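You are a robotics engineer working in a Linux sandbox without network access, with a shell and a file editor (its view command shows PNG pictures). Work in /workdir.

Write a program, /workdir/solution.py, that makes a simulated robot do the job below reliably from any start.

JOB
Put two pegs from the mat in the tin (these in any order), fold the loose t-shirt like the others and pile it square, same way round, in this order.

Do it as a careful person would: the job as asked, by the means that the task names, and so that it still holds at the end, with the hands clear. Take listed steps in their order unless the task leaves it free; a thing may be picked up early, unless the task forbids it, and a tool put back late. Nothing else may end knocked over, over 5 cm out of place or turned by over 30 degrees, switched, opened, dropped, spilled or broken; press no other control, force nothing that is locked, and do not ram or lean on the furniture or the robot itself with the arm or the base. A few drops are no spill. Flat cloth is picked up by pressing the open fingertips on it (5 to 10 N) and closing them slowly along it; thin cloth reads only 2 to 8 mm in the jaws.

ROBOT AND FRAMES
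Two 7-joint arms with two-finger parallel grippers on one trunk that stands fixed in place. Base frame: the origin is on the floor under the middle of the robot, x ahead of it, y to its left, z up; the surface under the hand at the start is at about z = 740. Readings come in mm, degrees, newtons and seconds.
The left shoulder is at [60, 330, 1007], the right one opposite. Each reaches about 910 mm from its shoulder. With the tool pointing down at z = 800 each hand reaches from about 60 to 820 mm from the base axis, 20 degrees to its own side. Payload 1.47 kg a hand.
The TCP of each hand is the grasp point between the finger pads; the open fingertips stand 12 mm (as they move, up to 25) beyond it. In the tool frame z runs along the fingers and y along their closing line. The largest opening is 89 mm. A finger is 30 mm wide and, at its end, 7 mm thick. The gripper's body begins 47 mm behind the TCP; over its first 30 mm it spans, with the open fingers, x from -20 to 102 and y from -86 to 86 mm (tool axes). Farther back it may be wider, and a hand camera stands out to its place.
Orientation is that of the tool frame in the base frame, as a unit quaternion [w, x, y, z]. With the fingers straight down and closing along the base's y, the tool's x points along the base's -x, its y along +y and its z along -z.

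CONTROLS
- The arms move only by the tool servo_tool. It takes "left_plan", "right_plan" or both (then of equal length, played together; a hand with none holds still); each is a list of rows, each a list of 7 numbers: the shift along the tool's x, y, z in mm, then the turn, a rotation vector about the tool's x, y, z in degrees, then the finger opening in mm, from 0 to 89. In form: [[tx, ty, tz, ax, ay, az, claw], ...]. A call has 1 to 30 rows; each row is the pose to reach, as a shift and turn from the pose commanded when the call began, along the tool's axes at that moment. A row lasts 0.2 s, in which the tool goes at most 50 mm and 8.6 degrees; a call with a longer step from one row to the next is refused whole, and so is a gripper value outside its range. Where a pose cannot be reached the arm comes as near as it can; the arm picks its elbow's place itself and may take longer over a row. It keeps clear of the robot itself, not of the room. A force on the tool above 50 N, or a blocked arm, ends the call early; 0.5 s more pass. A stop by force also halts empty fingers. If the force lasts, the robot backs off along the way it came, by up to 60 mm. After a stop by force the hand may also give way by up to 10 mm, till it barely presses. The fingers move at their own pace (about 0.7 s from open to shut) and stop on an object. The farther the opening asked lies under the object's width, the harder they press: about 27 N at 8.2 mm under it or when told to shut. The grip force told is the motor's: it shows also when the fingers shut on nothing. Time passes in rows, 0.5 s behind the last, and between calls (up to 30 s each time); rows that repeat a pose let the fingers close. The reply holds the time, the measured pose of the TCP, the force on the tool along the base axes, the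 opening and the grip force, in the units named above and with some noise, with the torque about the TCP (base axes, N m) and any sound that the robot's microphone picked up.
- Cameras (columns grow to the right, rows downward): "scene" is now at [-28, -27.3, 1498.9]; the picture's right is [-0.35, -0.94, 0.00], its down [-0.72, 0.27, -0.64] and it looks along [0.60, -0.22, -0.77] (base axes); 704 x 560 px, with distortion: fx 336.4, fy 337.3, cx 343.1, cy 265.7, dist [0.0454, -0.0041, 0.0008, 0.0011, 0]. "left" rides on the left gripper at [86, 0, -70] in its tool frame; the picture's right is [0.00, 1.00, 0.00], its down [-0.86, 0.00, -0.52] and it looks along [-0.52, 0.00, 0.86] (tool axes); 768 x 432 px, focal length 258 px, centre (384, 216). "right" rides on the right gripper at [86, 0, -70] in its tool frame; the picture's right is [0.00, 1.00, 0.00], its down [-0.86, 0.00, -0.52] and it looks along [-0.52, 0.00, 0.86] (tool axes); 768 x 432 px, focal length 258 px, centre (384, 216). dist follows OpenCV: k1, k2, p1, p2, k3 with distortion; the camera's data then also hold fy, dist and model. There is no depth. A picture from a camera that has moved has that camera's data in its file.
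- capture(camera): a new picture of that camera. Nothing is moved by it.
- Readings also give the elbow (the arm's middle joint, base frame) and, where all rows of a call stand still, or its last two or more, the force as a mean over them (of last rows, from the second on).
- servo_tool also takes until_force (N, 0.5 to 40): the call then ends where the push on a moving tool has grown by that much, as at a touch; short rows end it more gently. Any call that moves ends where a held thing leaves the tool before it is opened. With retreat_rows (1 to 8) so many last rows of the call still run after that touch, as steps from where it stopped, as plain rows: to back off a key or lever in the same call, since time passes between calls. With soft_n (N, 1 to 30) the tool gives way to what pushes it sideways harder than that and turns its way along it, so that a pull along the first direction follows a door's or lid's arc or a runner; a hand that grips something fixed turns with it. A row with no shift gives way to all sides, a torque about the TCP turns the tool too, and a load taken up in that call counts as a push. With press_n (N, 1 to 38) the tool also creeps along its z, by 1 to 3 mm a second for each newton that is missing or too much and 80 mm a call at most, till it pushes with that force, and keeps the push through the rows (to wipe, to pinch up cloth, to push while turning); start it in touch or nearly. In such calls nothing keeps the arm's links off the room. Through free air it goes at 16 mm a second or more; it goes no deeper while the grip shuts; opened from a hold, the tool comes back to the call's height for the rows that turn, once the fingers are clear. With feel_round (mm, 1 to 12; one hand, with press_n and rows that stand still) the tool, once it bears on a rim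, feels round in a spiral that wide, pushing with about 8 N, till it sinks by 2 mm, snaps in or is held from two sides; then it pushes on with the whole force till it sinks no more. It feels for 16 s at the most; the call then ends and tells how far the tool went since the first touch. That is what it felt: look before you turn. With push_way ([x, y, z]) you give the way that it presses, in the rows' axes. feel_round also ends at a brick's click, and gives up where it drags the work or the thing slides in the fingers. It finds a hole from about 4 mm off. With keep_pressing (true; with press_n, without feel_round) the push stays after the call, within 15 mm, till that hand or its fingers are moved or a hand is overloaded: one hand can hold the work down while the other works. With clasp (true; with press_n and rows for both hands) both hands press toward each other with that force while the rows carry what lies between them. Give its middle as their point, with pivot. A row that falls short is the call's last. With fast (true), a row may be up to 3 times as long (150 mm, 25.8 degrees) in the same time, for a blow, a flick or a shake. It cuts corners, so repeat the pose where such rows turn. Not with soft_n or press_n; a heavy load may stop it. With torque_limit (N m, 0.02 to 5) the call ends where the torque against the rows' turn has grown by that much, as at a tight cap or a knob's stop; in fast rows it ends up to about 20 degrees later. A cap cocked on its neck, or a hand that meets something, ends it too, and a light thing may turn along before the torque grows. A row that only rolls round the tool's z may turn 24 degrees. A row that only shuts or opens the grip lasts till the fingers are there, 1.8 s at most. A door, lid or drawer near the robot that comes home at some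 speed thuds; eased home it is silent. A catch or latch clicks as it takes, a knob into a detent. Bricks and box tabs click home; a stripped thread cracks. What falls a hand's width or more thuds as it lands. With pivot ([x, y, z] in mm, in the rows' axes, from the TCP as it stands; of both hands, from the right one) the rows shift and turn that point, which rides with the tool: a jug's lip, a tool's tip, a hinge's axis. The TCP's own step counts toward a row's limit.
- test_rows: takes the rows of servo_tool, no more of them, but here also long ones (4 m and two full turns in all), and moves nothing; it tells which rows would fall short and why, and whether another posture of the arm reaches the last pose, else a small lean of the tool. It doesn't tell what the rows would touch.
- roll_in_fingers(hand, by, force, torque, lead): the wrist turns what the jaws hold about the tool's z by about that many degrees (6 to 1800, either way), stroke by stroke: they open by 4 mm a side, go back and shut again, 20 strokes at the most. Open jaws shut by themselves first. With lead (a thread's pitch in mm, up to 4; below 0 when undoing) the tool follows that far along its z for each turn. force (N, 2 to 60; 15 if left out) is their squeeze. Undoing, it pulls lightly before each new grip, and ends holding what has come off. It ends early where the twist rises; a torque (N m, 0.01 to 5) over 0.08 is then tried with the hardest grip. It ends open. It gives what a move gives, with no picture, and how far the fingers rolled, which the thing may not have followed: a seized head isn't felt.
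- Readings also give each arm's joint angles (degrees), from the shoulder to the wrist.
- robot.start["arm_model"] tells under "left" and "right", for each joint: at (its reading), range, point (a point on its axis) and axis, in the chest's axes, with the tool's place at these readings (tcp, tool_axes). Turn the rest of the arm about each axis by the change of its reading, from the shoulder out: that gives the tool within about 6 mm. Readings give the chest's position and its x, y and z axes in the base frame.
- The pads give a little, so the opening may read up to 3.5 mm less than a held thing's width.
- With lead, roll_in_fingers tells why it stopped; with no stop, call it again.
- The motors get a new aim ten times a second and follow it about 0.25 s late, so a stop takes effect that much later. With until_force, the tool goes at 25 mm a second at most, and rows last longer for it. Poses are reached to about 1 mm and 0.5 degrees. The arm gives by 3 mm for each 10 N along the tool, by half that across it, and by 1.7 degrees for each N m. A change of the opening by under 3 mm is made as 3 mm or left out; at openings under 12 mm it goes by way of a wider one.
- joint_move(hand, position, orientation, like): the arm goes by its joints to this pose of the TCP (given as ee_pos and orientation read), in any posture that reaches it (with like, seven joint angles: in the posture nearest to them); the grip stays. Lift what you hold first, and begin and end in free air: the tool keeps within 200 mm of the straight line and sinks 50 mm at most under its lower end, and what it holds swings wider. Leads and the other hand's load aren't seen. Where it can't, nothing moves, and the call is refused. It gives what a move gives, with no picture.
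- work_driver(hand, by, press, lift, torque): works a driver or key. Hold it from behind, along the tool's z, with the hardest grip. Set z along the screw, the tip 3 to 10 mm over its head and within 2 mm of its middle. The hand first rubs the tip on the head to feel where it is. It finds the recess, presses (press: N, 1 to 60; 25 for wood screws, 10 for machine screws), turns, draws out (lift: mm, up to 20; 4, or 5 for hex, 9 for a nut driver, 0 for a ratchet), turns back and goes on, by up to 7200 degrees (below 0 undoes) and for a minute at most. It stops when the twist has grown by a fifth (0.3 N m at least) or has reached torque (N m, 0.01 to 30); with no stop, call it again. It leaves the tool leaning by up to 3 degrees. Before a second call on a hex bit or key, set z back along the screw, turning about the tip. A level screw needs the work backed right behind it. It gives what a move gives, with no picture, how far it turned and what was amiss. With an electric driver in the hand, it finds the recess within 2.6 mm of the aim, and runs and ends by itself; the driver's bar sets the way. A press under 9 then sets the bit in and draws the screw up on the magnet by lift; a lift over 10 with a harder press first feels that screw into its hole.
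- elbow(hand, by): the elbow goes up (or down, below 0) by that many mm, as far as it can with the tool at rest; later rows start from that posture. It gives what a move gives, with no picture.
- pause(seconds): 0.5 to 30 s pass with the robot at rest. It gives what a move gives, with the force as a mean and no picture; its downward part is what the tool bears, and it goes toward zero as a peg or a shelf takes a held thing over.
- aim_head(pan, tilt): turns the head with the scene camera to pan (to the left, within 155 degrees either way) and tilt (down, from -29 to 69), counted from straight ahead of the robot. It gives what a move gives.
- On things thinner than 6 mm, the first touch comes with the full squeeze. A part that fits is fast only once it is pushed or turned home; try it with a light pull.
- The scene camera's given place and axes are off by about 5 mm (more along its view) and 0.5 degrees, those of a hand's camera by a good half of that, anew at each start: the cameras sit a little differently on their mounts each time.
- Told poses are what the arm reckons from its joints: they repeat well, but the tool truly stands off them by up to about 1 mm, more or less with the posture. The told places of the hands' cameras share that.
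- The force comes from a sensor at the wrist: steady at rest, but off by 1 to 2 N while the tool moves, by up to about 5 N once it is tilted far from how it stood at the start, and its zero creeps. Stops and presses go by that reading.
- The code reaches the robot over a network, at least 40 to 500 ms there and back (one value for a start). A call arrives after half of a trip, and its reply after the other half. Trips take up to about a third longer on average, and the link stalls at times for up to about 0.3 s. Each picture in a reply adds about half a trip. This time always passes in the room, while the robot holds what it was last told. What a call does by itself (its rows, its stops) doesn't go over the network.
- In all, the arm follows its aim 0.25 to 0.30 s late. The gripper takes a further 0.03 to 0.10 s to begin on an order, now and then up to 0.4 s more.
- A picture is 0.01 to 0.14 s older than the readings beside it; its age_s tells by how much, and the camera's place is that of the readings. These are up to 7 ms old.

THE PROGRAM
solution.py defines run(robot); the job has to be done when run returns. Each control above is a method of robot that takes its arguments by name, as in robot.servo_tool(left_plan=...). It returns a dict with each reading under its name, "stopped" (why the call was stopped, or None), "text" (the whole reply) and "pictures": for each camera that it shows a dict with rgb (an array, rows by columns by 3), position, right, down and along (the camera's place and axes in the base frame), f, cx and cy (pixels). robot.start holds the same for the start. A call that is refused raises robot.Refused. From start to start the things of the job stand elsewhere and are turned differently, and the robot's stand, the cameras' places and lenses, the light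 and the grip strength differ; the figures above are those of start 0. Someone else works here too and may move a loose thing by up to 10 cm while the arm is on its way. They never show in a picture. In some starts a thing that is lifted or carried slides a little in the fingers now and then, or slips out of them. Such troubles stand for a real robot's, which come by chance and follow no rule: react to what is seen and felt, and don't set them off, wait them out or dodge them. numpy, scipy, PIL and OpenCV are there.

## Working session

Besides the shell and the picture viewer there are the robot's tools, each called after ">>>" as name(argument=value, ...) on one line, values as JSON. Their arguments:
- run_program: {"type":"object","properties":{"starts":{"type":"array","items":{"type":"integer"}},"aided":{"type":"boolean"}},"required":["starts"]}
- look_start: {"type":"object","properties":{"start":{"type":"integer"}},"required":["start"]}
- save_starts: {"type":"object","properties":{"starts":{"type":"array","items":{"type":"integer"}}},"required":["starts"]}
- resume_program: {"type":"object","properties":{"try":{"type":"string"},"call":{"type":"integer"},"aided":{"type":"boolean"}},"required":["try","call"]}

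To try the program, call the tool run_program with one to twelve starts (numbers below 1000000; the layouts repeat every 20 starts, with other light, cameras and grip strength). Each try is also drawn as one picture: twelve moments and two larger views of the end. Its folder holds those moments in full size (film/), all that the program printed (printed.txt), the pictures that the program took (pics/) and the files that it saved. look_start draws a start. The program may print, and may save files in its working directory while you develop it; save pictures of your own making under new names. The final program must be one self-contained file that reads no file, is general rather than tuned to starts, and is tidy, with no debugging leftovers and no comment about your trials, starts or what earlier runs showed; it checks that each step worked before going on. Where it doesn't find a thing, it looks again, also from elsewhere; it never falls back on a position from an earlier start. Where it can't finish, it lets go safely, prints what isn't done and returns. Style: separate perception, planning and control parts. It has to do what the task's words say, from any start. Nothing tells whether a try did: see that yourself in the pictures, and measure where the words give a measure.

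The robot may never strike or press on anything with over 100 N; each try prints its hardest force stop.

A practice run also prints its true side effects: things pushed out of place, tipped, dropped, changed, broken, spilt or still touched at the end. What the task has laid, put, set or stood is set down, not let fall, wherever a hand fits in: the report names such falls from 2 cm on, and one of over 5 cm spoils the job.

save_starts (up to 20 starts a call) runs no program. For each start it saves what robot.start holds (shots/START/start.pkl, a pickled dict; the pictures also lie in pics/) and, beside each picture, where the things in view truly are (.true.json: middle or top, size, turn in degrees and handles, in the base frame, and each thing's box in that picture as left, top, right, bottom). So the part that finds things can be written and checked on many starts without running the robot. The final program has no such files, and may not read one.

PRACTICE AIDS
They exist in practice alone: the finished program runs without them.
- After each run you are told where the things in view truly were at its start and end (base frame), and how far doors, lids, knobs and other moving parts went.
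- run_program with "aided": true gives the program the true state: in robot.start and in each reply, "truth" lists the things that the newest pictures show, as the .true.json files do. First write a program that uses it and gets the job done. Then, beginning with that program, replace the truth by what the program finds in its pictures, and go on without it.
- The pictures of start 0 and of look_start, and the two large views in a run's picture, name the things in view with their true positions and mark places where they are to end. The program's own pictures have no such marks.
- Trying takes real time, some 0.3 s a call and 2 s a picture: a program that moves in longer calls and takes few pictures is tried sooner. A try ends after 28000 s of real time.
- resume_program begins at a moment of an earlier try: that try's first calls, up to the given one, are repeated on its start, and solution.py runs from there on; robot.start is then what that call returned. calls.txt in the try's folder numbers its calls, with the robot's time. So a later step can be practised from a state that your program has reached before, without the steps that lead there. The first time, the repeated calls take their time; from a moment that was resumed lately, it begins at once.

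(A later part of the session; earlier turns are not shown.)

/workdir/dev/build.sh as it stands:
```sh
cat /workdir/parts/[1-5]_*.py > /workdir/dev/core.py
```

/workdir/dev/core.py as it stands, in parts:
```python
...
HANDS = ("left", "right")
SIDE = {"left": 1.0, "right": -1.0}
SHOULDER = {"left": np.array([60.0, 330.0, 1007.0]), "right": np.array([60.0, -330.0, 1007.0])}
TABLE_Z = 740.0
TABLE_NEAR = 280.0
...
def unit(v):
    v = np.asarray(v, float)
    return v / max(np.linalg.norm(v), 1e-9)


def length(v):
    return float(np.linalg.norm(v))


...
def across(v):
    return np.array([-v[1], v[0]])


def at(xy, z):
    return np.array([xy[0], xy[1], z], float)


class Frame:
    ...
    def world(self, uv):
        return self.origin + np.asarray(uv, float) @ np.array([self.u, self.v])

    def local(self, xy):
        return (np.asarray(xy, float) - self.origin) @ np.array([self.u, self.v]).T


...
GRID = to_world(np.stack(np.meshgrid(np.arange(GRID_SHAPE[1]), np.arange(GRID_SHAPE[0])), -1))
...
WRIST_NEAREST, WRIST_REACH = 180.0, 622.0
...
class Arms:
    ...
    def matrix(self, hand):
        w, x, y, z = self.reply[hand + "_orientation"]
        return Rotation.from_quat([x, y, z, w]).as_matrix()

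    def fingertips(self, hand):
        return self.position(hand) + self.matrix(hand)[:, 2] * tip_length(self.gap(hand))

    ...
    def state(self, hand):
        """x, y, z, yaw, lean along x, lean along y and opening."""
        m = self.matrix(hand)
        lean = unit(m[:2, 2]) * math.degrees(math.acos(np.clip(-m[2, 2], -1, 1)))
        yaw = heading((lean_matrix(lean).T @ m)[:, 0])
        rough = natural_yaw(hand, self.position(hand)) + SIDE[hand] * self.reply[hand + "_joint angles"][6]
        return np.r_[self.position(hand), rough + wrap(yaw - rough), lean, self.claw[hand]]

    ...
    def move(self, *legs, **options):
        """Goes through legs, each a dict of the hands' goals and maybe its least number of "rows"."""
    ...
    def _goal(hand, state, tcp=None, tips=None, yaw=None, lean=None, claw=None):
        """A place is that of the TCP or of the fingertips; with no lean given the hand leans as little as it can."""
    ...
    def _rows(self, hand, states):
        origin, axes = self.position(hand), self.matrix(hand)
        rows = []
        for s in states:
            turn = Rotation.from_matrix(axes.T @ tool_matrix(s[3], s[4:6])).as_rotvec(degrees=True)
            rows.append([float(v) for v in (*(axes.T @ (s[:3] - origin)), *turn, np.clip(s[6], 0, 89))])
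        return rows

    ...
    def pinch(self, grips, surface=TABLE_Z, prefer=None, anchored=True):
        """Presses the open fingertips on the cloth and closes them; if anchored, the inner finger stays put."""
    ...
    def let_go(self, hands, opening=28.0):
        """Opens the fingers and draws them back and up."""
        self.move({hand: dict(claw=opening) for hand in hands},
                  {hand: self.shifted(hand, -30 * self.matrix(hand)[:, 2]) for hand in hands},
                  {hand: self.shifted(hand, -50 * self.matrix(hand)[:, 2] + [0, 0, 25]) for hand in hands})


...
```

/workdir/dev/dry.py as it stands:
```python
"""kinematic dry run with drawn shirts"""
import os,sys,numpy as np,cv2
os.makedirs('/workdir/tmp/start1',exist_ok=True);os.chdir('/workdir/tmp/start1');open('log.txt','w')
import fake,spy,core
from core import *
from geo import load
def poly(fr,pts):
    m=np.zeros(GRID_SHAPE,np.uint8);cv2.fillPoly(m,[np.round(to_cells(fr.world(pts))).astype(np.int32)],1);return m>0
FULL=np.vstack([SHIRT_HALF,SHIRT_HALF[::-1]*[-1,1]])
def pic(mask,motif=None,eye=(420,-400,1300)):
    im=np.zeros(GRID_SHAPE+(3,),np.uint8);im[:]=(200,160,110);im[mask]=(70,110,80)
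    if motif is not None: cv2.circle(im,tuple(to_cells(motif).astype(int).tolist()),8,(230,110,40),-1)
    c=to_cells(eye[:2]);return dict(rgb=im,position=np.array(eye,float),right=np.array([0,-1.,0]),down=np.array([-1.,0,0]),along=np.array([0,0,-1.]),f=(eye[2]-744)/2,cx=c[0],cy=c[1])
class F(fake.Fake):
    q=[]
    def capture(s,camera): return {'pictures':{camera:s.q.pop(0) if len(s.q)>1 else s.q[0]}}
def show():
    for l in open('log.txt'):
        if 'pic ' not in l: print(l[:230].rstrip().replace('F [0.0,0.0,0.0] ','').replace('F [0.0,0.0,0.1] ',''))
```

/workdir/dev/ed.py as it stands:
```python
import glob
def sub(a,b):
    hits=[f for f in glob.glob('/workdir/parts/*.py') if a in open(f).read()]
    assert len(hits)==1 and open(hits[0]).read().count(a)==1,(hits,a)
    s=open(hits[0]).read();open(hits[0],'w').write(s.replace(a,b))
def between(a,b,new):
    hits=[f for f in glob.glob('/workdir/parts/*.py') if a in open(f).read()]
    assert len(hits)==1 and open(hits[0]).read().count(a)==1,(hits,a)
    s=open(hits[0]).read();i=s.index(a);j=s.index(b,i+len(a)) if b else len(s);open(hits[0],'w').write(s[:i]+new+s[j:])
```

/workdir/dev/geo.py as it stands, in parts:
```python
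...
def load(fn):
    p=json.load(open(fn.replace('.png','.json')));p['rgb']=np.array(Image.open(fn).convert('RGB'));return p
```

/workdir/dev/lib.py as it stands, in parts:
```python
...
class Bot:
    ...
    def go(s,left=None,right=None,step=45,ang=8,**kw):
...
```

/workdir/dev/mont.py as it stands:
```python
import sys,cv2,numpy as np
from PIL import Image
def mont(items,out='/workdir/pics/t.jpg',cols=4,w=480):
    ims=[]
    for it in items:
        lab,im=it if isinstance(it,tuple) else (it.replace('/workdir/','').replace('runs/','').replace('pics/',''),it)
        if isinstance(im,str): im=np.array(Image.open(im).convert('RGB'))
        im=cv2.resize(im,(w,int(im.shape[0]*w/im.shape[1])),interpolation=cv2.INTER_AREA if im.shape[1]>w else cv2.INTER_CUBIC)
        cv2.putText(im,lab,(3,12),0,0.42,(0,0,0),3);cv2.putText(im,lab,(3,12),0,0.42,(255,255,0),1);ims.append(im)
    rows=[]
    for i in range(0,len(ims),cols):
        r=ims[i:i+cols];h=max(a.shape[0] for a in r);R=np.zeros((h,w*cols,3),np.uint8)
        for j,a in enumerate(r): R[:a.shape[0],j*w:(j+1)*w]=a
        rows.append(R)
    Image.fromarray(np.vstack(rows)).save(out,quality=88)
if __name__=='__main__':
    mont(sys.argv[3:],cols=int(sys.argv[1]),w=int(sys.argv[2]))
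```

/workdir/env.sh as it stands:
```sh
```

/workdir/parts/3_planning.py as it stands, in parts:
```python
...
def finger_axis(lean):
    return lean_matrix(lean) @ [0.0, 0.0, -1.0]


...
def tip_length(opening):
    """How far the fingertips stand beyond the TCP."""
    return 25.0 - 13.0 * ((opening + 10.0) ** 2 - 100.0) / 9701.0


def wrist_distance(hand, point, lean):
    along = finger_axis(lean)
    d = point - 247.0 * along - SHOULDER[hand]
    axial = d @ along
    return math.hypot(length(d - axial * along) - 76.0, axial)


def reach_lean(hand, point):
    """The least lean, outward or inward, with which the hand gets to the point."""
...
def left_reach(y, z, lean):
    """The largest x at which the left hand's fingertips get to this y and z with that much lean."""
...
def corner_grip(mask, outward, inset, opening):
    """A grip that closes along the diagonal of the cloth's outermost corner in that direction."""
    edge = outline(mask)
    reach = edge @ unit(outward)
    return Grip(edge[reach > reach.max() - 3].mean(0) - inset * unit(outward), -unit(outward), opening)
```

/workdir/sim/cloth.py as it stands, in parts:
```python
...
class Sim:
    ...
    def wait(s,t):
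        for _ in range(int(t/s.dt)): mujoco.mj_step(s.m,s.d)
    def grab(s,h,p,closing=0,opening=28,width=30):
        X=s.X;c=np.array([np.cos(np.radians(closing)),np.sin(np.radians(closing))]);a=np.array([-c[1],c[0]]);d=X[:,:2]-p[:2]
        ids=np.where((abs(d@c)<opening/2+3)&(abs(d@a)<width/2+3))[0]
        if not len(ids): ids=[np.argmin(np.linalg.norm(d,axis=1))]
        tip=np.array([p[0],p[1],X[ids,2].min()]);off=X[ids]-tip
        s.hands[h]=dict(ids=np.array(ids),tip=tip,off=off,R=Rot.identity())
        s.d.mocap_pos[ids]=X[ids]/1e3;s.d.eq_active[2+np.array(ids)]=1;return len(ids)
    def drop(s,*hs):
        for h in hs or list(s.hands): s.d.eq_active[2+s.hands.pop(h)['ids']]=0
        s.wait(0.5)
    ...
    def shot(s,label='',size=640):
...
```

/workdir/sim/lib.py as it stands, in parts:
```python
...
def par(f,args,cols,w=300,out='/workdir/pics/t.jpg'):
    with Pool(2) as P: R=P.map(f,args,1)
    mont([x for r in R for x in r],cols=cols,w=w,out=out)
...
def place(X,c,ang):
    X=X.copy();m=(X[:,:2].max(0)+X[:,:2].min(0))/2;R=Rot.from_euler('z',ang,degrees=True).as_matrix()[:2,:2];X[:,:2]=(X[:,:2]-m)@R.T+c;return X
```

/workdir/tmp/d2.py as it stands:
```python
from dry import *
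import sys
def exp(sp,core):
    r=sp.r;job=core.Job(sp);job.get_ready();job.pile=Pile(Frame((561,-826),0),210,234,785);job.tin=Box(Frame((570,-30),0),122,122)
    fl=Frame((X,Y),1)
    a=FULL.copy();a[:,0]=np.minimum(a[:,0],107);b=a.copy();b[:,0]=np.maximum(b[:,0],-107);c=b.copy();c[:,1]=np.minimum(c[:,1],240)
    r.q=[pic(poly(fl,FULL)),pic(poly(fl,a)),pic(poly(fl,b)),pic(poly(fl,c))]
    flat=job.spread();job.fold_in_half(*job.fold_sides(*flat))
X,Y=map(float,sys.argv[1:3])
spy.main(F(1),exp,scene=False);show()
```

```bash
cd /workdir; . ./env.sh; python3 - <<'E'
from ed import sub, between
sub('Grip = namedtuple("Grip", "spot inward opening")','Grip = namedtuple("Grip", "spot inward opening lean", defaults=[None])')
sub('''    point = at(grip.spot, TABLE_Z + 25)
    options = []
''','''    point = at(grip.spot, TABLE_Z + 25)
    if grip.lean is not None and wrist_distance(hand, point, grip.lean) <= WRIST_REACH:
        return grip.inward, grip.lean
    options = []
''')
between('''        grips = {hand: corner_grip(mask & (GRID''','''        arms.let_go(HANDS, 22)''','''        grips = {hand: corner_grip(mask & (GRID[..., 0] > TABLE_NEAR), SIDE[hand] * frame.u - frame.v, 15, 26.0) for hand in HANDS}
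        grips = {hand: grip._replace(lean=-20 * SIDE[hand] * across(grip.inward)) for hand, grip in grips.items()}
        arms.pinch(grips, prefer={hand: SIDE[hand] * 45 for hand in HANDS})
        held = {hand: frame.local(arms.fingertips(hand)[:2]) for hand in HANDS}
        travel = hem + 12 - 2 * np.mean([place[1] for place in held.values()])
        end = frame.world(held["left"] + (0, travel))
        tow = max(end[0] - left_reach(end[1], TABLE_Z + 30, 40), 0.0)

        def to(shift, z, rows):
            leg = {"rows": rows}
            for hand in HANDS:
                tips = at(frame.world(held[hand] + (SIDE[hand] * 4, shift - tow)), TABLE_Z + z)
                leg[hand] = dict(tips=tips, lean=reach_lean(hand, tips + (0, 0, 25)) + (0, 0) if hand == "left" else (-22, 16))
            if length(leg["left"]["lean"]) < 20:
                leg["left"]["lean"] = (0, -20)
            return leg

        arms.move(to(tow * 0.8, 20, 1), to(0, 22, 3))
        arms.move(to(55, 90, 3), to(travel / 2, 115, 4), to(travel - 70, 85, 4), to(travel, 28, 4))
''')
E
sh dev/build.sh; cd tmp; python3 d2.py 285 -322 | cut -c1-260|tail -10;python3 d2.py 268 -371 | cut -c1-260|tail -9
```

```text
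    flat=job.spread();job.fold_in_half(*job.fold_sides(*flat))
                      ~~~~~~~~~~~~~~~~^^^^^^^^^^^^^^^^^^^^^^^^
  File "/workdir/dev/core.py", line 913, in fold_in_half
    arms.move(to(55, 90, 3), to(travel / 2, 115, 4), to(travel - 70, 85, 4), to(travel, 28, 4))
    ~~~~~~~~~^^^^^^^^^^^^^^^^^^^^^^^^^^^^^^^^^^^^^^^^^^^^^^^^^^^^^^^^^^^^^^^^^^^^^^^^^^^^^^^^^^
  File "/workdir/dev/core.py", line 568, in move
    raise Mishap(stopped or "a pose was out of reach")
core.Mishap: a pose was out of reach

[0|34.7|c24] END
              {hand: self.shifted(hand, -30 * self.matrix(hand)[:, 2]) for hand in hands},
              ^^^^^^^^^^^^^^^^^^^^^^^^^^^^^^^^^^^^^^^^^^^^^^^^^^^^^^^^^^^^^^^^^^^^^^^^^^^^
              {hand: self.shifted(hand, -50 * self.matrix(hand)[:, 2] + [0, 0, 25]) for hand in hands})
              ^^^^^^^^^^^^^^^^^^^^^^^^^^^^^^^^^^^^^^^^^^^^^^^^^^^^^^^^^^^^^^^^^^^^^^^^^^^^^^^^^^^^^^^^^
  File "/workdir/dev/core.py", line 568, in move
    raise Mishap(stopped or "a pose was out of reach")
core.Mishap: a pose was out of reach

[0|36.0|c25] END
```

```bash
cd /workdir; . ./env.sh; grep -n "reach" tmp/start1/log.txt | head -3 | cut -c1-330; python3 - <<'E'
from ed import sub, between
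between('def reach_lean(hand, point):','def forward_lean','''def reach_lean(hand, point, wish=(0.0, 0.0), beyond=0.0):
    """The lean nearest to the wish with which the TCP, or a point so far beyond it, gets to the point."""
    out = unit((point - SHOULDER[hand])[:2])

    def distance(lean):
        return wrist_distance(hand, point - beyond * finger_axis(lean), lean)

    if distance(wish) < WRIST_NEAREST:
        out = -out
    leans = [wish + angle * out for angle in range(0, 91, 3)]
    return next((lean for lean in leans if WRIST_NEAREST <= distance(lean) <= WRIST_REACH), None) if any(
        WRIST_NEAREST <= distance(lean) <= WRIST_REACH for lean in leans) else min(leans, key=distance)


''')
between('''    leans = [wish + angle * out for angle in range(0, 91, 3)]''','def forward_lean','''    leans = [wish + angle * out for angle in range(0, 91, 3)]
    for lean in leans:
        if WRIST_NEAREST <= distance(lean) <= WRIST_REACH:
            return lean
    return min(leans, key=distance)


''')
between('''    def _goal(hand, state''','''    def _rows(''','''    def _goal(hand, state, tcp=None, tips=None, yaw=None, lean=None, wish=(0.0, 0.0), claw=None):
        """A place is that of the TCP or of the fingertips; with no lean given the hand keeps as near the wish as it can."""
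        goal = state.copy()
        if yaw is not None:
            goal[3] = yaw
        if claw is not None:
            goal[6] = claw
        if lean is not None:
            goal[4:6] = lean
        if tcp is not None or tips is not None:
            place, beyond = (np.asarray(tcp, float), 0.0) if tips is None else (tips, tip_length(goal[6]))
            if lean is None:
                goal[4:6] = reach_lean(hand, place, wish, beyond)
            goal[:3] = place - beyond * finger_axis(goal[4:6])
        return goal

''')
between('''        def to(shift, z, rows):
            leg =''','''        arms.let_go(HANDS, 22)''','''        apart = {"left": (0.0, -20.0), "right": (-22.0, 16.0)}

        def to(shift, z, rows=1):
            return {**{hand: dict(tips=at(frame.world(held[hand] + (SIDE[hand] * 4, shift - tow)), TABLE_Z + z), wish=apart[hand])
                       for hand in HANDS}, "rows": rows}

        arms.move(to(tow * 0.8, 20), to(0, 22, 3))
        arms.move(*(to(travel * (1 - math.cos(turn)) / 2, 27 + 90 * math.sin(turn)) for turn in np.linspace(0, math.pi, 16)[1:]))
''')
sub('''            return {"right": dict(tips=place, lean=reach_lean("right", place + (0, 0, 25)) + side * frame.u * lean), "rows": 2}''','''            return {"right": dict(tips=place, wish=side * frame.u * lean), "rows": 2}''')
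E
sh dev/build.sh; cd tmp; python3 d2.py 285 -322 | cut -c1-260|tail -6;python3 d2.py 268 -371 | cut -c1-260|tail -6;  grep -n "reach" start1/log.txt | head -3 | cut -c1-430
```

```text
25:[0|29.3|c22]   = left_reach 630.0
28:[0|36.0|c25] fold_in_half.let_go 3 l [592,-255,843] gap 22.0 F [0.0,0.0,0.0] q [49,52,0,84,10,-4,85]; r [662,-460,860] gap 22.0 F [0.0,0.0,0.0] q [-18,71,9,23,2,111,31];  right out of reach 9 at [ 662. -460.  860.]
47:    raise Mishap(stopped or "a pose was out of reach")
[1|29.3|c22]   = left_reach 685.0
[1|31.0|c23] fold_in_half 5 l [313,-241,785] gap 3 q [67,34,-1,108,25,22,90]; r [326,-404,784] gap 3 q [-19,5,-2,145,9,57,17];
[1|34.7|c24] fold_in_half 15 l [677,-226,785] gap 3 q [37,70,9,55,30,18,57]; r [693,-395,791] gap 3 q [-11,56,1,60,12,77,29];
[1|36.0|c25] fold_in_half.let_go 3 l [661,-195,847] gap 22.0 q [35,54,9,72,36,17,53]; r [702,-408,863] gap 22.0 q [-12,57,1,48,12,89,31];
[1|38.3|c26] fold_in_half.look_at_shirt 8 fast l [400,90,1000] gap 89.0 q [35,-11,0,124,0,68,-10]; r [380,-400,1200] gap 89.0 q [-13,-49,-3,129,6,70,-16];
[1|38.3|c27] END
[0|29.3|c22]   = left_reach 630.0
[0|31.0|c23] fold_in_half 5 l [255,-293,785] gap 3 q [75,38,-3,101,20,23,101]; r [268,-452,784] gap 3 q [-29,0,-3,151,2,56,11];
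[0|34.7|c24] fold_in_half 15 l [623,-280,785] gap 3 q [42,69,10,57,28,15,63]; r [642,-446,790] gap 3 q [-16,57,2,59,8,87,27];
[0|36.0|c25] fold_in_half.let_go 3 l [608,-249,846] gap 22.0 q [39,54,11,74,33,13,58]; r [658,-459,860] gap 22.0 q [-17,62,1,37,8,103,29];
[1|38.3|c26] fold_in_half.look_at_shirt 8 fast l [400,90,1000] gap 89.0 q [35,-11,0,124,0,68,-10]; r [380,-400,1200] gap 89.0 q [-16,-49,-1,129,8,70,-18];
[1|38.3|c27] END
25:[0|29.3|c22]   = left_reach 630.0
```

```bash
cd /workdir; . ./env.sh; python3 - <<'E'
from ed import sub, between
sub('''        apart = {"left": (0.0, -20.0), "right": (-22.0, 16.0)}

''','')
sub('''wish=apart[hand])''','''wish=(0, -20 * SIDE[hand]))''')
between('''        self.move({hand: dict(claw=opening) for hand in hands},
''',None,'''        def back(hand, along, up):
            return dict(tips=self.fingertips(hand) - along * self.matrix(hand)[:, 2] + (0, 0, up), wish=self.state(hand)[4:6])

        self.move({hand: dict(claw=opening) for hand in hands}, {hand: back(hand, 30, 0) for hand in hands},
                  {hand: back(hand, 50, 25) for hand in hands})

''')
E
sh dev/build.sh; cd tmp; python3 d2.py 285 -322 | cut -c1-260|tail -5;python3 d2.py 268 -371 | cut -c1-260|tail -5
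```

```text
[0|31.0|c23] fold_in_half 5 l [313,-241,785] gap 3 q [67,34,-1,108,25,22,90]; r [317,-405,785] gap 3 q [-23,-9,-4,161,27,40,-6];
[0|34.7|c24] fold_in_half 15 l [677,-226,785] gap 3 q [37,70,9,55,30,18,57]; r [689,-397,790] gap 3 q [-14,47,2,79,21,60,20];
[0|36.0|c25] fold_in_half.let_go 3 l [662,-196,846] gap 22.0 q [35,54,9,72,36,17,53]; r [689,-414,861] gap 22.0 q [-15,42,1,75,20,69,21];
[0|38.3|c26] fold_in_half.look_at_shirt 8 fast l [400,90,1000] gap 89.0 q [35,-11,0,124,0,68,-10]; r [380,-400,1200] gap 89.0 q [-15,-49,-2,129,7,70,-17];
[0|38.3|c27] END
[0|31.0|c23] fold_in_half 5 l [255,-293,785] gap 3 q [75,38,-3,101,20,23,101]; r [259,-454,785] gap 3 q [-36,-13,-6,164,19,44,-14];
[0|34.7|c24] fold_in_half 15 l [623,-280,785] gap 3 q [42,69,10,57,28,15,63]; r [634,-448,790] gap 3 q [-20,39,3,92,20,57,14];
[0|36.0|c25] fold_in_half.let_go 3 l [609,-250,845] gap 22.0 q [39,54,11,74,33,14,58]; r [634,-465,861] gap 22.0 q [-21,34,1,87,20,67,15];
[0|38.3|c26] fold_in_half.look_at_shirt 8 fast l [400,90,1000] gap 89.0 q [35,-11,0,124,0,68,-10]; r [380,-400,1200] gap 89.0 q [-18,-49,0,129,10,70,-19];
[0|38.3|c27] END
```

>>> resume_program(try="008_start8", call=65, aided=true)

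```text
start 8: the program ran to its end; ended at 166 s after 35 calls; force stops 0; side effects: none; picture: runs/009_start8/film.png
truly, at the start (base frame, mm): peg middle [490.0, 29.0, 756.0], turned -76.0 degrees; tin top [600.0, 28.0, 752.0], turned -90.0 degrees; peg middle [430.0, 29.0, 756.0], turned -101.0 degrees; green t-shirt middle [506.0, -385.0, 775.0], its own corners (two of the hem, then the upper outer ends) [[587.0, -389.0, 742.0], [511.0, -408.0, 741.0], [490.0, -287.0, 741.0], [567.0, -458.0, 743.0]], the middle of its top edge [415.0, -332.0, 741.0], 17% lying open; mat middle [530.0, 28.0, 744.0], turned -90.0 degrees; tin middle [600.0, 28.0, 768.0], turned -90.0 degrees
truly, at the end (base frame, mm): peg middle [622.0, 35.0, 760.0], turned -90.0 degrees; tin top [600.0, 28.0, 752.0], turned -90.0 degrees; peg middle [583.0, 35.0, 760.0], turned -91.0 degrees; green t-shirt middle [634.0, -339.0, 753.0], its own corners (two of the hem, then the upper outer ends) [[682.0, -180.0, 744.0], [681.0, -499.0, 741.0], [674.0, -531.0, 752.0], [662.0, -251.0, 760.0]], the middle of its top edge [761.0, -321.0, 742.0], 36% lying open; mat middle [530.0, 28.0, 744.0], turned -90.0 degrees; tin middle [600.0, 28.0, 768.0], turned -90.0 degrees
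```

>>> resume_program(try="008_start11", call=65, aided=true)

```text
start 11: the program ran to its end; ended at 186 s after 35 calls; force stops 0; side effects: none; picture: runs/010_start11/film.png
truly, at the start (base frame, mm): peg middle [384.0, -70.0, 756.0], turned -103.0 degrees; tin top [554.0, -77.0, 752.0], turned -92.0 degrees; peg middle [444.0, -72.0, 756.0], turned -78.0 degrees; green t-shirt middle [524.0, -365.0, 775.0], its own corners (two of the hem, then the upper outer ends) [[444.0, -360.0, 742.0], [519.0, -342.0, 741.0], [541.0, -463.0, 741.0], [463.0, -292.0, 743.0]], the middle of its top edge [615.0, -418.0, 741.0], 17% lying open; tin middle [554.0, -77.0, 768.0], turned -92.0 degrees; mat middle [484.0, -74.0, 744.0], turned -92.0 degrees; folded green t-shirt middle [508.0, -796.0, 779.0], turned -71.0 degrees; folded green t-shirt middle [517.0, -783.0, 758.0], turned -74.0 degrees; cream linen board middle [512.0, -792.0, 744.0], turned -72.0 degrees
truly, at the end (base frame, mm): peg middle [573.0, -76.0, 760.0], turned -90.0 degrees; tin top [554.0, -77.0, 752.0], turned -92.0 degrees; peg middle [534.0, -74.0, 760.0], turned -93.0 degrees; green t-shirt middle [619.0, -364.0, 751.0], its own corners (two of the hem, then the upper outer ends) [[650.0, -196.0, 749.0], [685.0, -502.0, 742.0], [718.0, -544.0, 748.0], [581.0, -289.0, 749.0]], the middle of its top edge [736.0, -314.0, 742.0], 39% lying open; mat middle [484.0, -74.0, 744.0], turned -92.0 degrees; tin middle [554.0, -77.0, 768.0], turned -92.0 degrees
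```

```bash
ls -lt /workdir/runs | head -5
```

```text
total 224
drwxr-xr-x 4 agent agent 4096 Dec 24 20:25 010_start11
drwxr-xr-x 4 agent agent 4096 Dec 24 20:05 009_start8
drwxr-xr-x 4 agent agent 4096 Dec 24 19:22 008_start19
drwxr-xr-x 4 agent agent 4096 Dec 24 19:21 008_start17
```

```bash
cd /workdir; . ./env.sh; ls runs/009_start8 | grep png | tr '\n' ' '; cut -c1-250 runs/009_start8/log.txt | tail -32; python3 dev/strip.py 009 8 '[rs]00[4-9]|[rs]01' 5 400; cp pics/t.jpg pics/t1.jpg;python3 dev/strip.py 010 11 '[rs]00[4-9]|[rs]01' 5 400
```

```text
film.png r001_find_pile.png r002_find_pile.png r003_spread.png r005_fold_sides.png r007_fold_sides.png r010_fold_in_half.png r011_.png s004_fold_side.png s006_fold_side.png s008_fold_in_half.png s009_fold_in_half.png [9|118.3|c4]   = crossing [491.2, -788.1, 785.2]
[11|120.4|c5] spread.look_at_shirt 5 fast l [400,90,1000] gap 88.8 F [0.2,0.3,-0.1] q [42,-12,-6,124,-1,68,-9]; r [380,-400,1199] gap 88.4 F [-0.5,-0.2,0.1] q [-13,-49,-3,129,6,70,-16]; 
[13|120.4|c6]   pic r003_spread [[768, -168, 744], [766, -491, 745], [362, -541, 747], [400, -69, 746], [296, -321, 742]] 0.95 767.0
[13|120.4|c6]   = find_part (F(313,-328,0.1),2.7)
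[13|120.4|c6]   = find_motif None
[16|122.6|c7] fold_side.pinch 5 fast r [471,-112,842] gap 25.6 F [-0.2,-0.1,0.8] q [-9,12,38,127,-11,44,36]; 
[20|123.8|c8] fold_side.pinch 3 r [473,-111,771] gap 25.6 F [-0.2,-0.4,0.4] q [-5,22,32,129,-21,34,43]; 
[33|126.0|c9] fold_side.pinch 7 press_n r [475,-123,767] gap 4.8 F [-0.3,1.4,6.6] q [-6,22,31,130,-21,32,41]; 
[52|128.3|c10] fold_sides.fold_side 8 r [443,-332,778] gap 4.4 F [-0.1,-0.7,-0.1] q [-42,15,26,139,40,45,-48]; 
[84|130.1|c12] fold_side.let_go 3 r [443,-360,843] gap 21.6 F [-0.3,-0.6,-0.2] q [-44,5,24,136,36,58,-45]; 
[93|131.8|c13] fold_sides.look_at_shirt 5 fast l [400,90,1000] gap 88.8 F [0.3,0.8,-0.3] q [42,-12,-6,124,-1,68,-9]; r [380,-401,1200] gap 88.8 F [-0.7,-0.1,0.2] q [-48,-51,14,127,30,78,-38]; 
[95|131.8|c14]   pic r005_fold_sides [[708, -183, 743], [766, -490, 746], [362, -541, 747], [423, -262, 755], [296, -321, 742]] 0.75 771.0
[98|133.8|c15] fold_side.pinch 4 fast r [473,-500,841] gap 26.0 F [-0.7,-0.3,0.7] q [-62,9,40,132,-8,42,-16]; 
[108|135.1|c16] fold_side.pinch 3 r [473,-499,772] gap 26.0 F [-0.5,-0.1,0.3] q [-54,18,31,133,-18,32,-9]; 
[150|137.2|c17] fold_side.pinch 7 press_n r [474,-487,767] gap 4.8 F [-0.5,-1.2,7.7] q [-52,19,30,134,-18,31,-7]; 
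[202|139.5|c18] fold_sides.fold_side 8 r [442,-371,778] gap 4.4 F [-0.5,-0.1,0.4] q [-25,15,34,140,-59,53,56]; 
[240|141.7|c20] fold_side.let_go 3 r [442,-343,842] gap 21.6 F [-0.6,0.3,0.2] q [-24,3,38,139,-44,57,46]; 
[249|143.6|c21] fold_sides.look_at_shirt 5 fast l [400,90,1000] gap 88.8 F [0.4,0.5,-0.7] q [42,-11,-6,124,-2,68,-8]; r [380,-400,1200] gap 88.4 F [-0.8,-0.4,0.1] q [-8,-49,-6,129,2,70,-12]; 
[251|143.6|c22]   pic r007_fold_sides [[710, -184, 743], [706, -498, 748], [408, -466, 741], [423, -262, 755], [296, -322, 742]] 0.61 778.0
[254|146.1|c23] fold_in_half.pinch 6 fast l [334,-218,844] gap 26.0 F [0.3,0.6,0.1] q [56,32,1,95,25,51,87]; r [342,-459,845] gap 25.6 F [-0.1,-0.2,0.2] q [-18,-4,-10,142,6,62,13]; 
[265|147.4|c24] fold_in_half.pinch 3 l [336,-217,775] gap 26.0 F [0.2,0.4,0.1] q [56,39,2,97,27,43,83]; r [341,-460,776] gap 25.6 F [-0.7,-0.3,0.9] q [-18,6,-10,144,9,49,10]; 
[305|149.5|c25] fold_in_half.pinch 7 press_n l [345,-227,772] gap 4.4 F [-1.5,1.9,7.2] q [56,42,2,93,26,44,84]; 
[351|151.7|c26] fold_in_half.pinch 7 press_n r [351,-451,773] gap 2.8 F [-1.2,-0.8,6.4] q [-17,7,-9,144,10,49,10]; 
[351|151.7|c26]   = left_reach 695.0
[381|153.4|c27] fold_in_half 5 l [289,-220,781] gap 3.6 F [0.8,0.7,-0.2] q [67,30,0,115,25,18,89]; r [294,-456,784] gap 2.8 F [-0.3,-0.5,0.3] q [-24,-7,-14,159,21,42,-10]; 
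[421|157.6|c29] fold_in_half 15 l [686,-213,784] gap 3.2 F [0.6,0.3,0.1] q [35,69,9,55,32,19,54]; r [701,-456,789] gap 2.8 F [-0.8,-0.7,0.6] q [-15,53,-3,67,23,68,17]; 
[440|160.2|c31] fold_in_half.let_go 3 l [671,-184,844] gap 22.4 F [0.5,0.0,-0.3] q [32,55,11,72,34,17,51]; r [701,-473,860] gap 21.6 F [-0.3,-0.6,0.2] q [-17,50,-4,61,22,77,19]; 
[445|163.3|c32] fold_in_half.look_at_shirt 8 fast l [400,90,1002] gap 88.8 F [0.0,0.6,-0.2] q [29,-11,6,123,1,68,-11]; r [380,-401,1200] gap 88.8 F [-1.0,-0.4,0.5] q [-14,-49,-2,129,7,70,-17]; 
[447|163.3|c33]   pic r010_fold_in_half [[682, -180, 744], [681, -499, 741], [674, -531, 752], [662, -251, 760], [761, -321, 742]] 0.36 777.0
[449|165.4|c34]  5 fast r [606,-356,966] gap 88.8 F [-0.9,-0.6,0.3] q [-12,-2,9,132,5,19,-7]; 
[450|165.4|c35]   pic r011_ [[682, -180, 744], [681, -499, 741], [674, -531, 752], [662, -251, 760], [761, -321, 742]] 0.36 777.0
[450|165.4|c35] END
```

View /workdir/pics/t1.jpg

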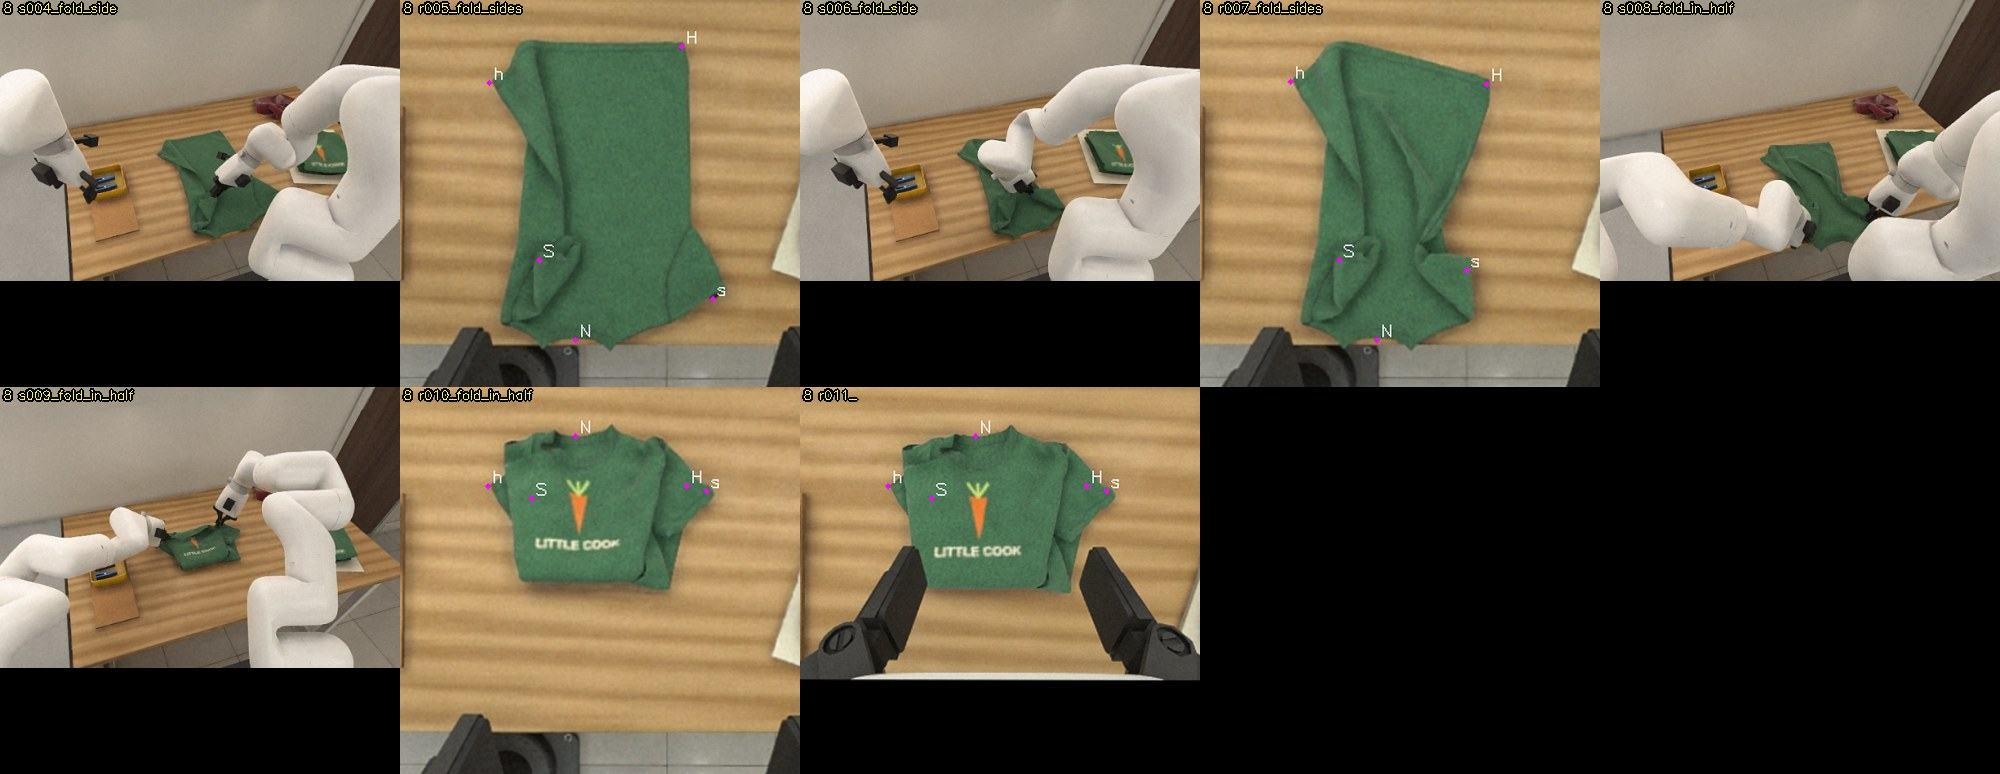

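View /workdir/pics/t.jpg

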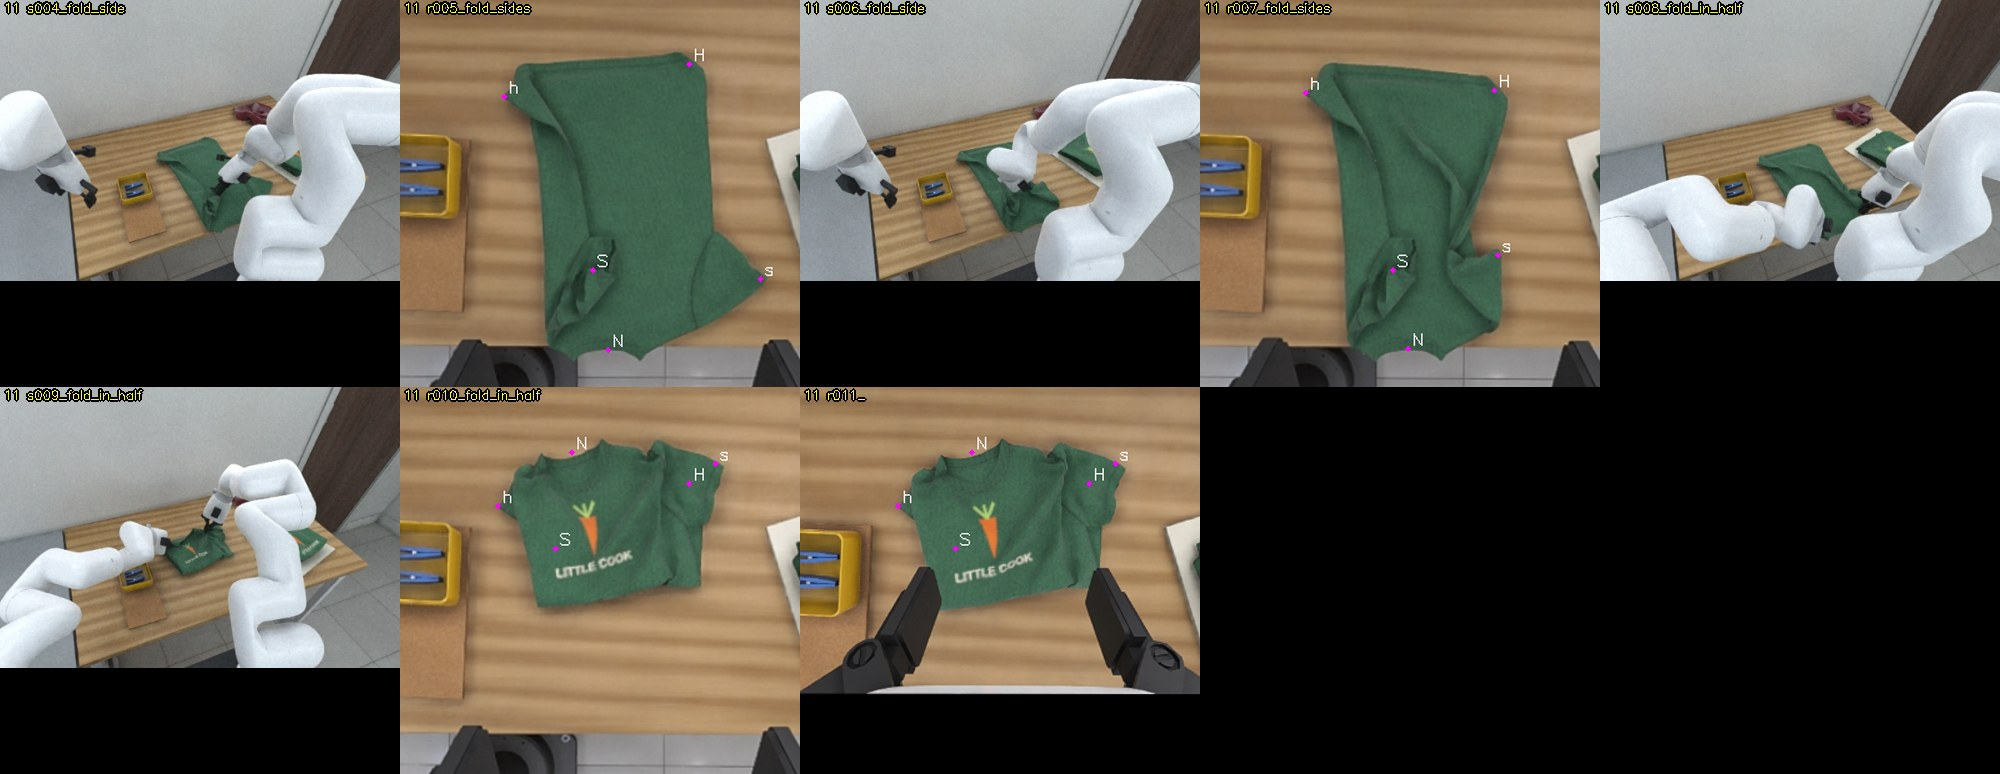

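```bash
cd /workdir; . ./env.sh; for r in 008_start8 008_start11 008_start14 009_start8 010_start11; do echo $r; grep -E "fold_in\.pinch 7|fold_side\.pinch 7|fold_sides.fold|pic r.*(fold_sides)|next_flap" runs/$r/log.txt | cut -d' ' -f2- | sed 's/ q \[.*//; s/ F \[.*//' | cut -c1-150| head -9; done; python3 - <<'E'
import json,glob
for s in range(20):
    t=json.load(open(f'shots/{s}/pics/000_right.true.json'))['things']+json.load(open(f'shots/{s}/pics/000_scene.true.json'))['things']
    print(s,{tuple(x['size']) for x in t if 'folded' in x['name']},end=';')
E
```

```text
008_start8
  = next_flap (([410.0, -73.0],[-0.0, -1.0],26.0),137.6)
fold_in.pinch 7 press_n r [412,-84,767] gap 3.6
fold_sides.fold_in 10 r [408,-378,779] gap 2.0
  pic r022_fold_sides [[768, -235, 755], [766, -491, 745], [362, -541, 747], [403, -369, 751], [296, -321, 742]] 0.75 767.0
  = next_flap (([394.0, -543.0],[0.0, 1.0],26.0),102.2)
fold_in.pinch 7 press_n r [395,-532,769] gap 4.8
fold_sides.fold_in 8 r [393,-311,779] gap 2.8
  pic r024_fold_sides [[768, -237, 755], [730, -492, 742], [365, -331, 768], [403, -360, 749], [296, -321, 742]] 0.58 772.0
  = next_flap (([725.8, -479.0],[0.0, 1.0],26.0),33.5)
008_start11
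  = next_flap (([377.7, -130.6],[0.1, -1.0],26.0),125.4)
fold_in.pinch 7 press_n r [380,-143,774] gap 2.8
fold_sides.fold_in 10 r [393,-409,779] gap 2.8
  pic r022_fold_sides [[730, -267, 772], [738, -503, 742], [393, -616, 752], [381, -397, 766], [281, -371, 742]] 0.76 773.0
  = next_flap (([393.7, -609.1],[-0.0, 1.0],26.0),128.2)
fold_in.pinch 7 press_n r [396,-598,768] gap 4.5
fold_sides.fold_in 10 r [381,-323,778] gap 4.0
  pic r024_fold_sides [[729, -268, 771], [730, -461, 766], [389, -328, 755], [382, -373, 759], [281, -372, 742]] 0.56 773.0
  = next_flap None
008_start14
  = next_flap (([393.0, -127.0],[-0.0, -1.0],26.0),79.3)
fold_in.pinch 7 press_n r [395,-138,769] gap 4.9
fold_sides.fold_in 8 r [389,-301,783] gap 4.0
  pic r023_fold_sides [[775, -223, 758], [768, -490, 742], [368, -522, 751], [367, -252, 753], [301, -329, 742]] 0.77 766.0
  = next_flap (([388.1, -533.2],[0.0, 1.0],26.0),99.9)
fold_in.pinch 7 press_n r [390,-522,769] gap 4.3
fold_sides.fold_in 8 r [391,-318,782] gap 3.6
  pic r025_fold_sides [[774, -225, 758], [730, -493, 742], [370, -337, 752], [368, -251, 753], [301, -327, 742]] 0.59 770.0
  = next_flap (([725.0, -472.9],[0.0, 1.0],26.0),29.0)
009_start8
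fold_side.pinch 7 press_n r [475,-123,767] gap 4.8
fold_sides.fold_side 8 r [443,-332,778] gap 4.4
  pic r005_fold_sides [[708, -183, 743], [766, -490, 746], [362, -541, 747], [423, -262, 755], [296, -321, 742]] 0.75 771.0
fold_side.pinch 7 press_n r [474,-487,767] gap 4.8
fold_sides.fold_side 8 r [442,-371,778] gap 4.4
  pic r007_fold_sides [[710, -184, 743], [706, -498, 748], [408, -466, 741], [423, -262, 755], [296, -322, 742]] 0.61 778.0
010_start11
fold_side.pinch 7 press_n r [426,-161,770] gap 2.5
fold_sides.fold_side 8 r [427,-394,779] gap 2.5
  pic r005_fold_sides [[686, -206, 751], [737, -503, 742], [393, -616, 752], [408, -348, 771], [280, -372, 742]] 0.76 778.0
fold_side.pinch 7 press_n r [462,-535,768] gap 4.0
fold_sides.fold_side 8 r [430,-423,777] gap 4.0
  pic r007_fold_sides [[691, -208, 751], [695, -511, 742], [432, -516, 751], [408, -348, 771], [281, -373, 742]] 0.62 778.0
0 set();1 set();2 set();3 set();4 set();5 set();6 set();7 set();8 set();9 {(215.0, 244.0, 21.0)};10 set();11 {(215.0, 244.0, 21.0)};12 set();13 {(215.0, 244.0, 21.0)};14 set();15 set();16 set();17 set();18 {(215.0, 244.0, 21.0)};19 set();
```

```bash
cd /workdir; . ./env.sh; cat > sim/e7.py <<'E'
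from lib import *
import itertools
def f(a):
    y,sh,mu,mus=a;o=[];txt=''
    for g,R,dv,arch in(((241,133),138,0,((.15,10,.45),(.5,12,.7),(.85,18,.3),(1,20,0))),((205,175),110,-15,((.17,10,.35),(.5,12,.55),(.85,18,.3),(1,20,0)))):
        s=Sim(young=y,shear=sh,mu=mu,mus=mus);s.wait(.1);h0=s.at(175,460);p=np.array([295+g[1],g[0]-330]);s.grab('r',p,90,24,24)
        for sh_,z,k in arch: s.go(t=.45,r=(p[0]+dv*sh_,p[1]-2*R*sh_,z+k*R))
        s.drop();d=s.at(175,460)-h0;s.shot(f'{a} {d[1]:.0f},{d[0]:.0f}');o+=s.shots
    return o
par(f,list(itertools.product((3e3,2e4,1e5),(.012,.03,.06),(.35,.7),(.5,1.))),12,160)
E
cd sim; time python3 e7.py 2>&1 | tail -5
```

```text
real	2m36.121s
user	5m6.363s
sys	0m0.614s
```

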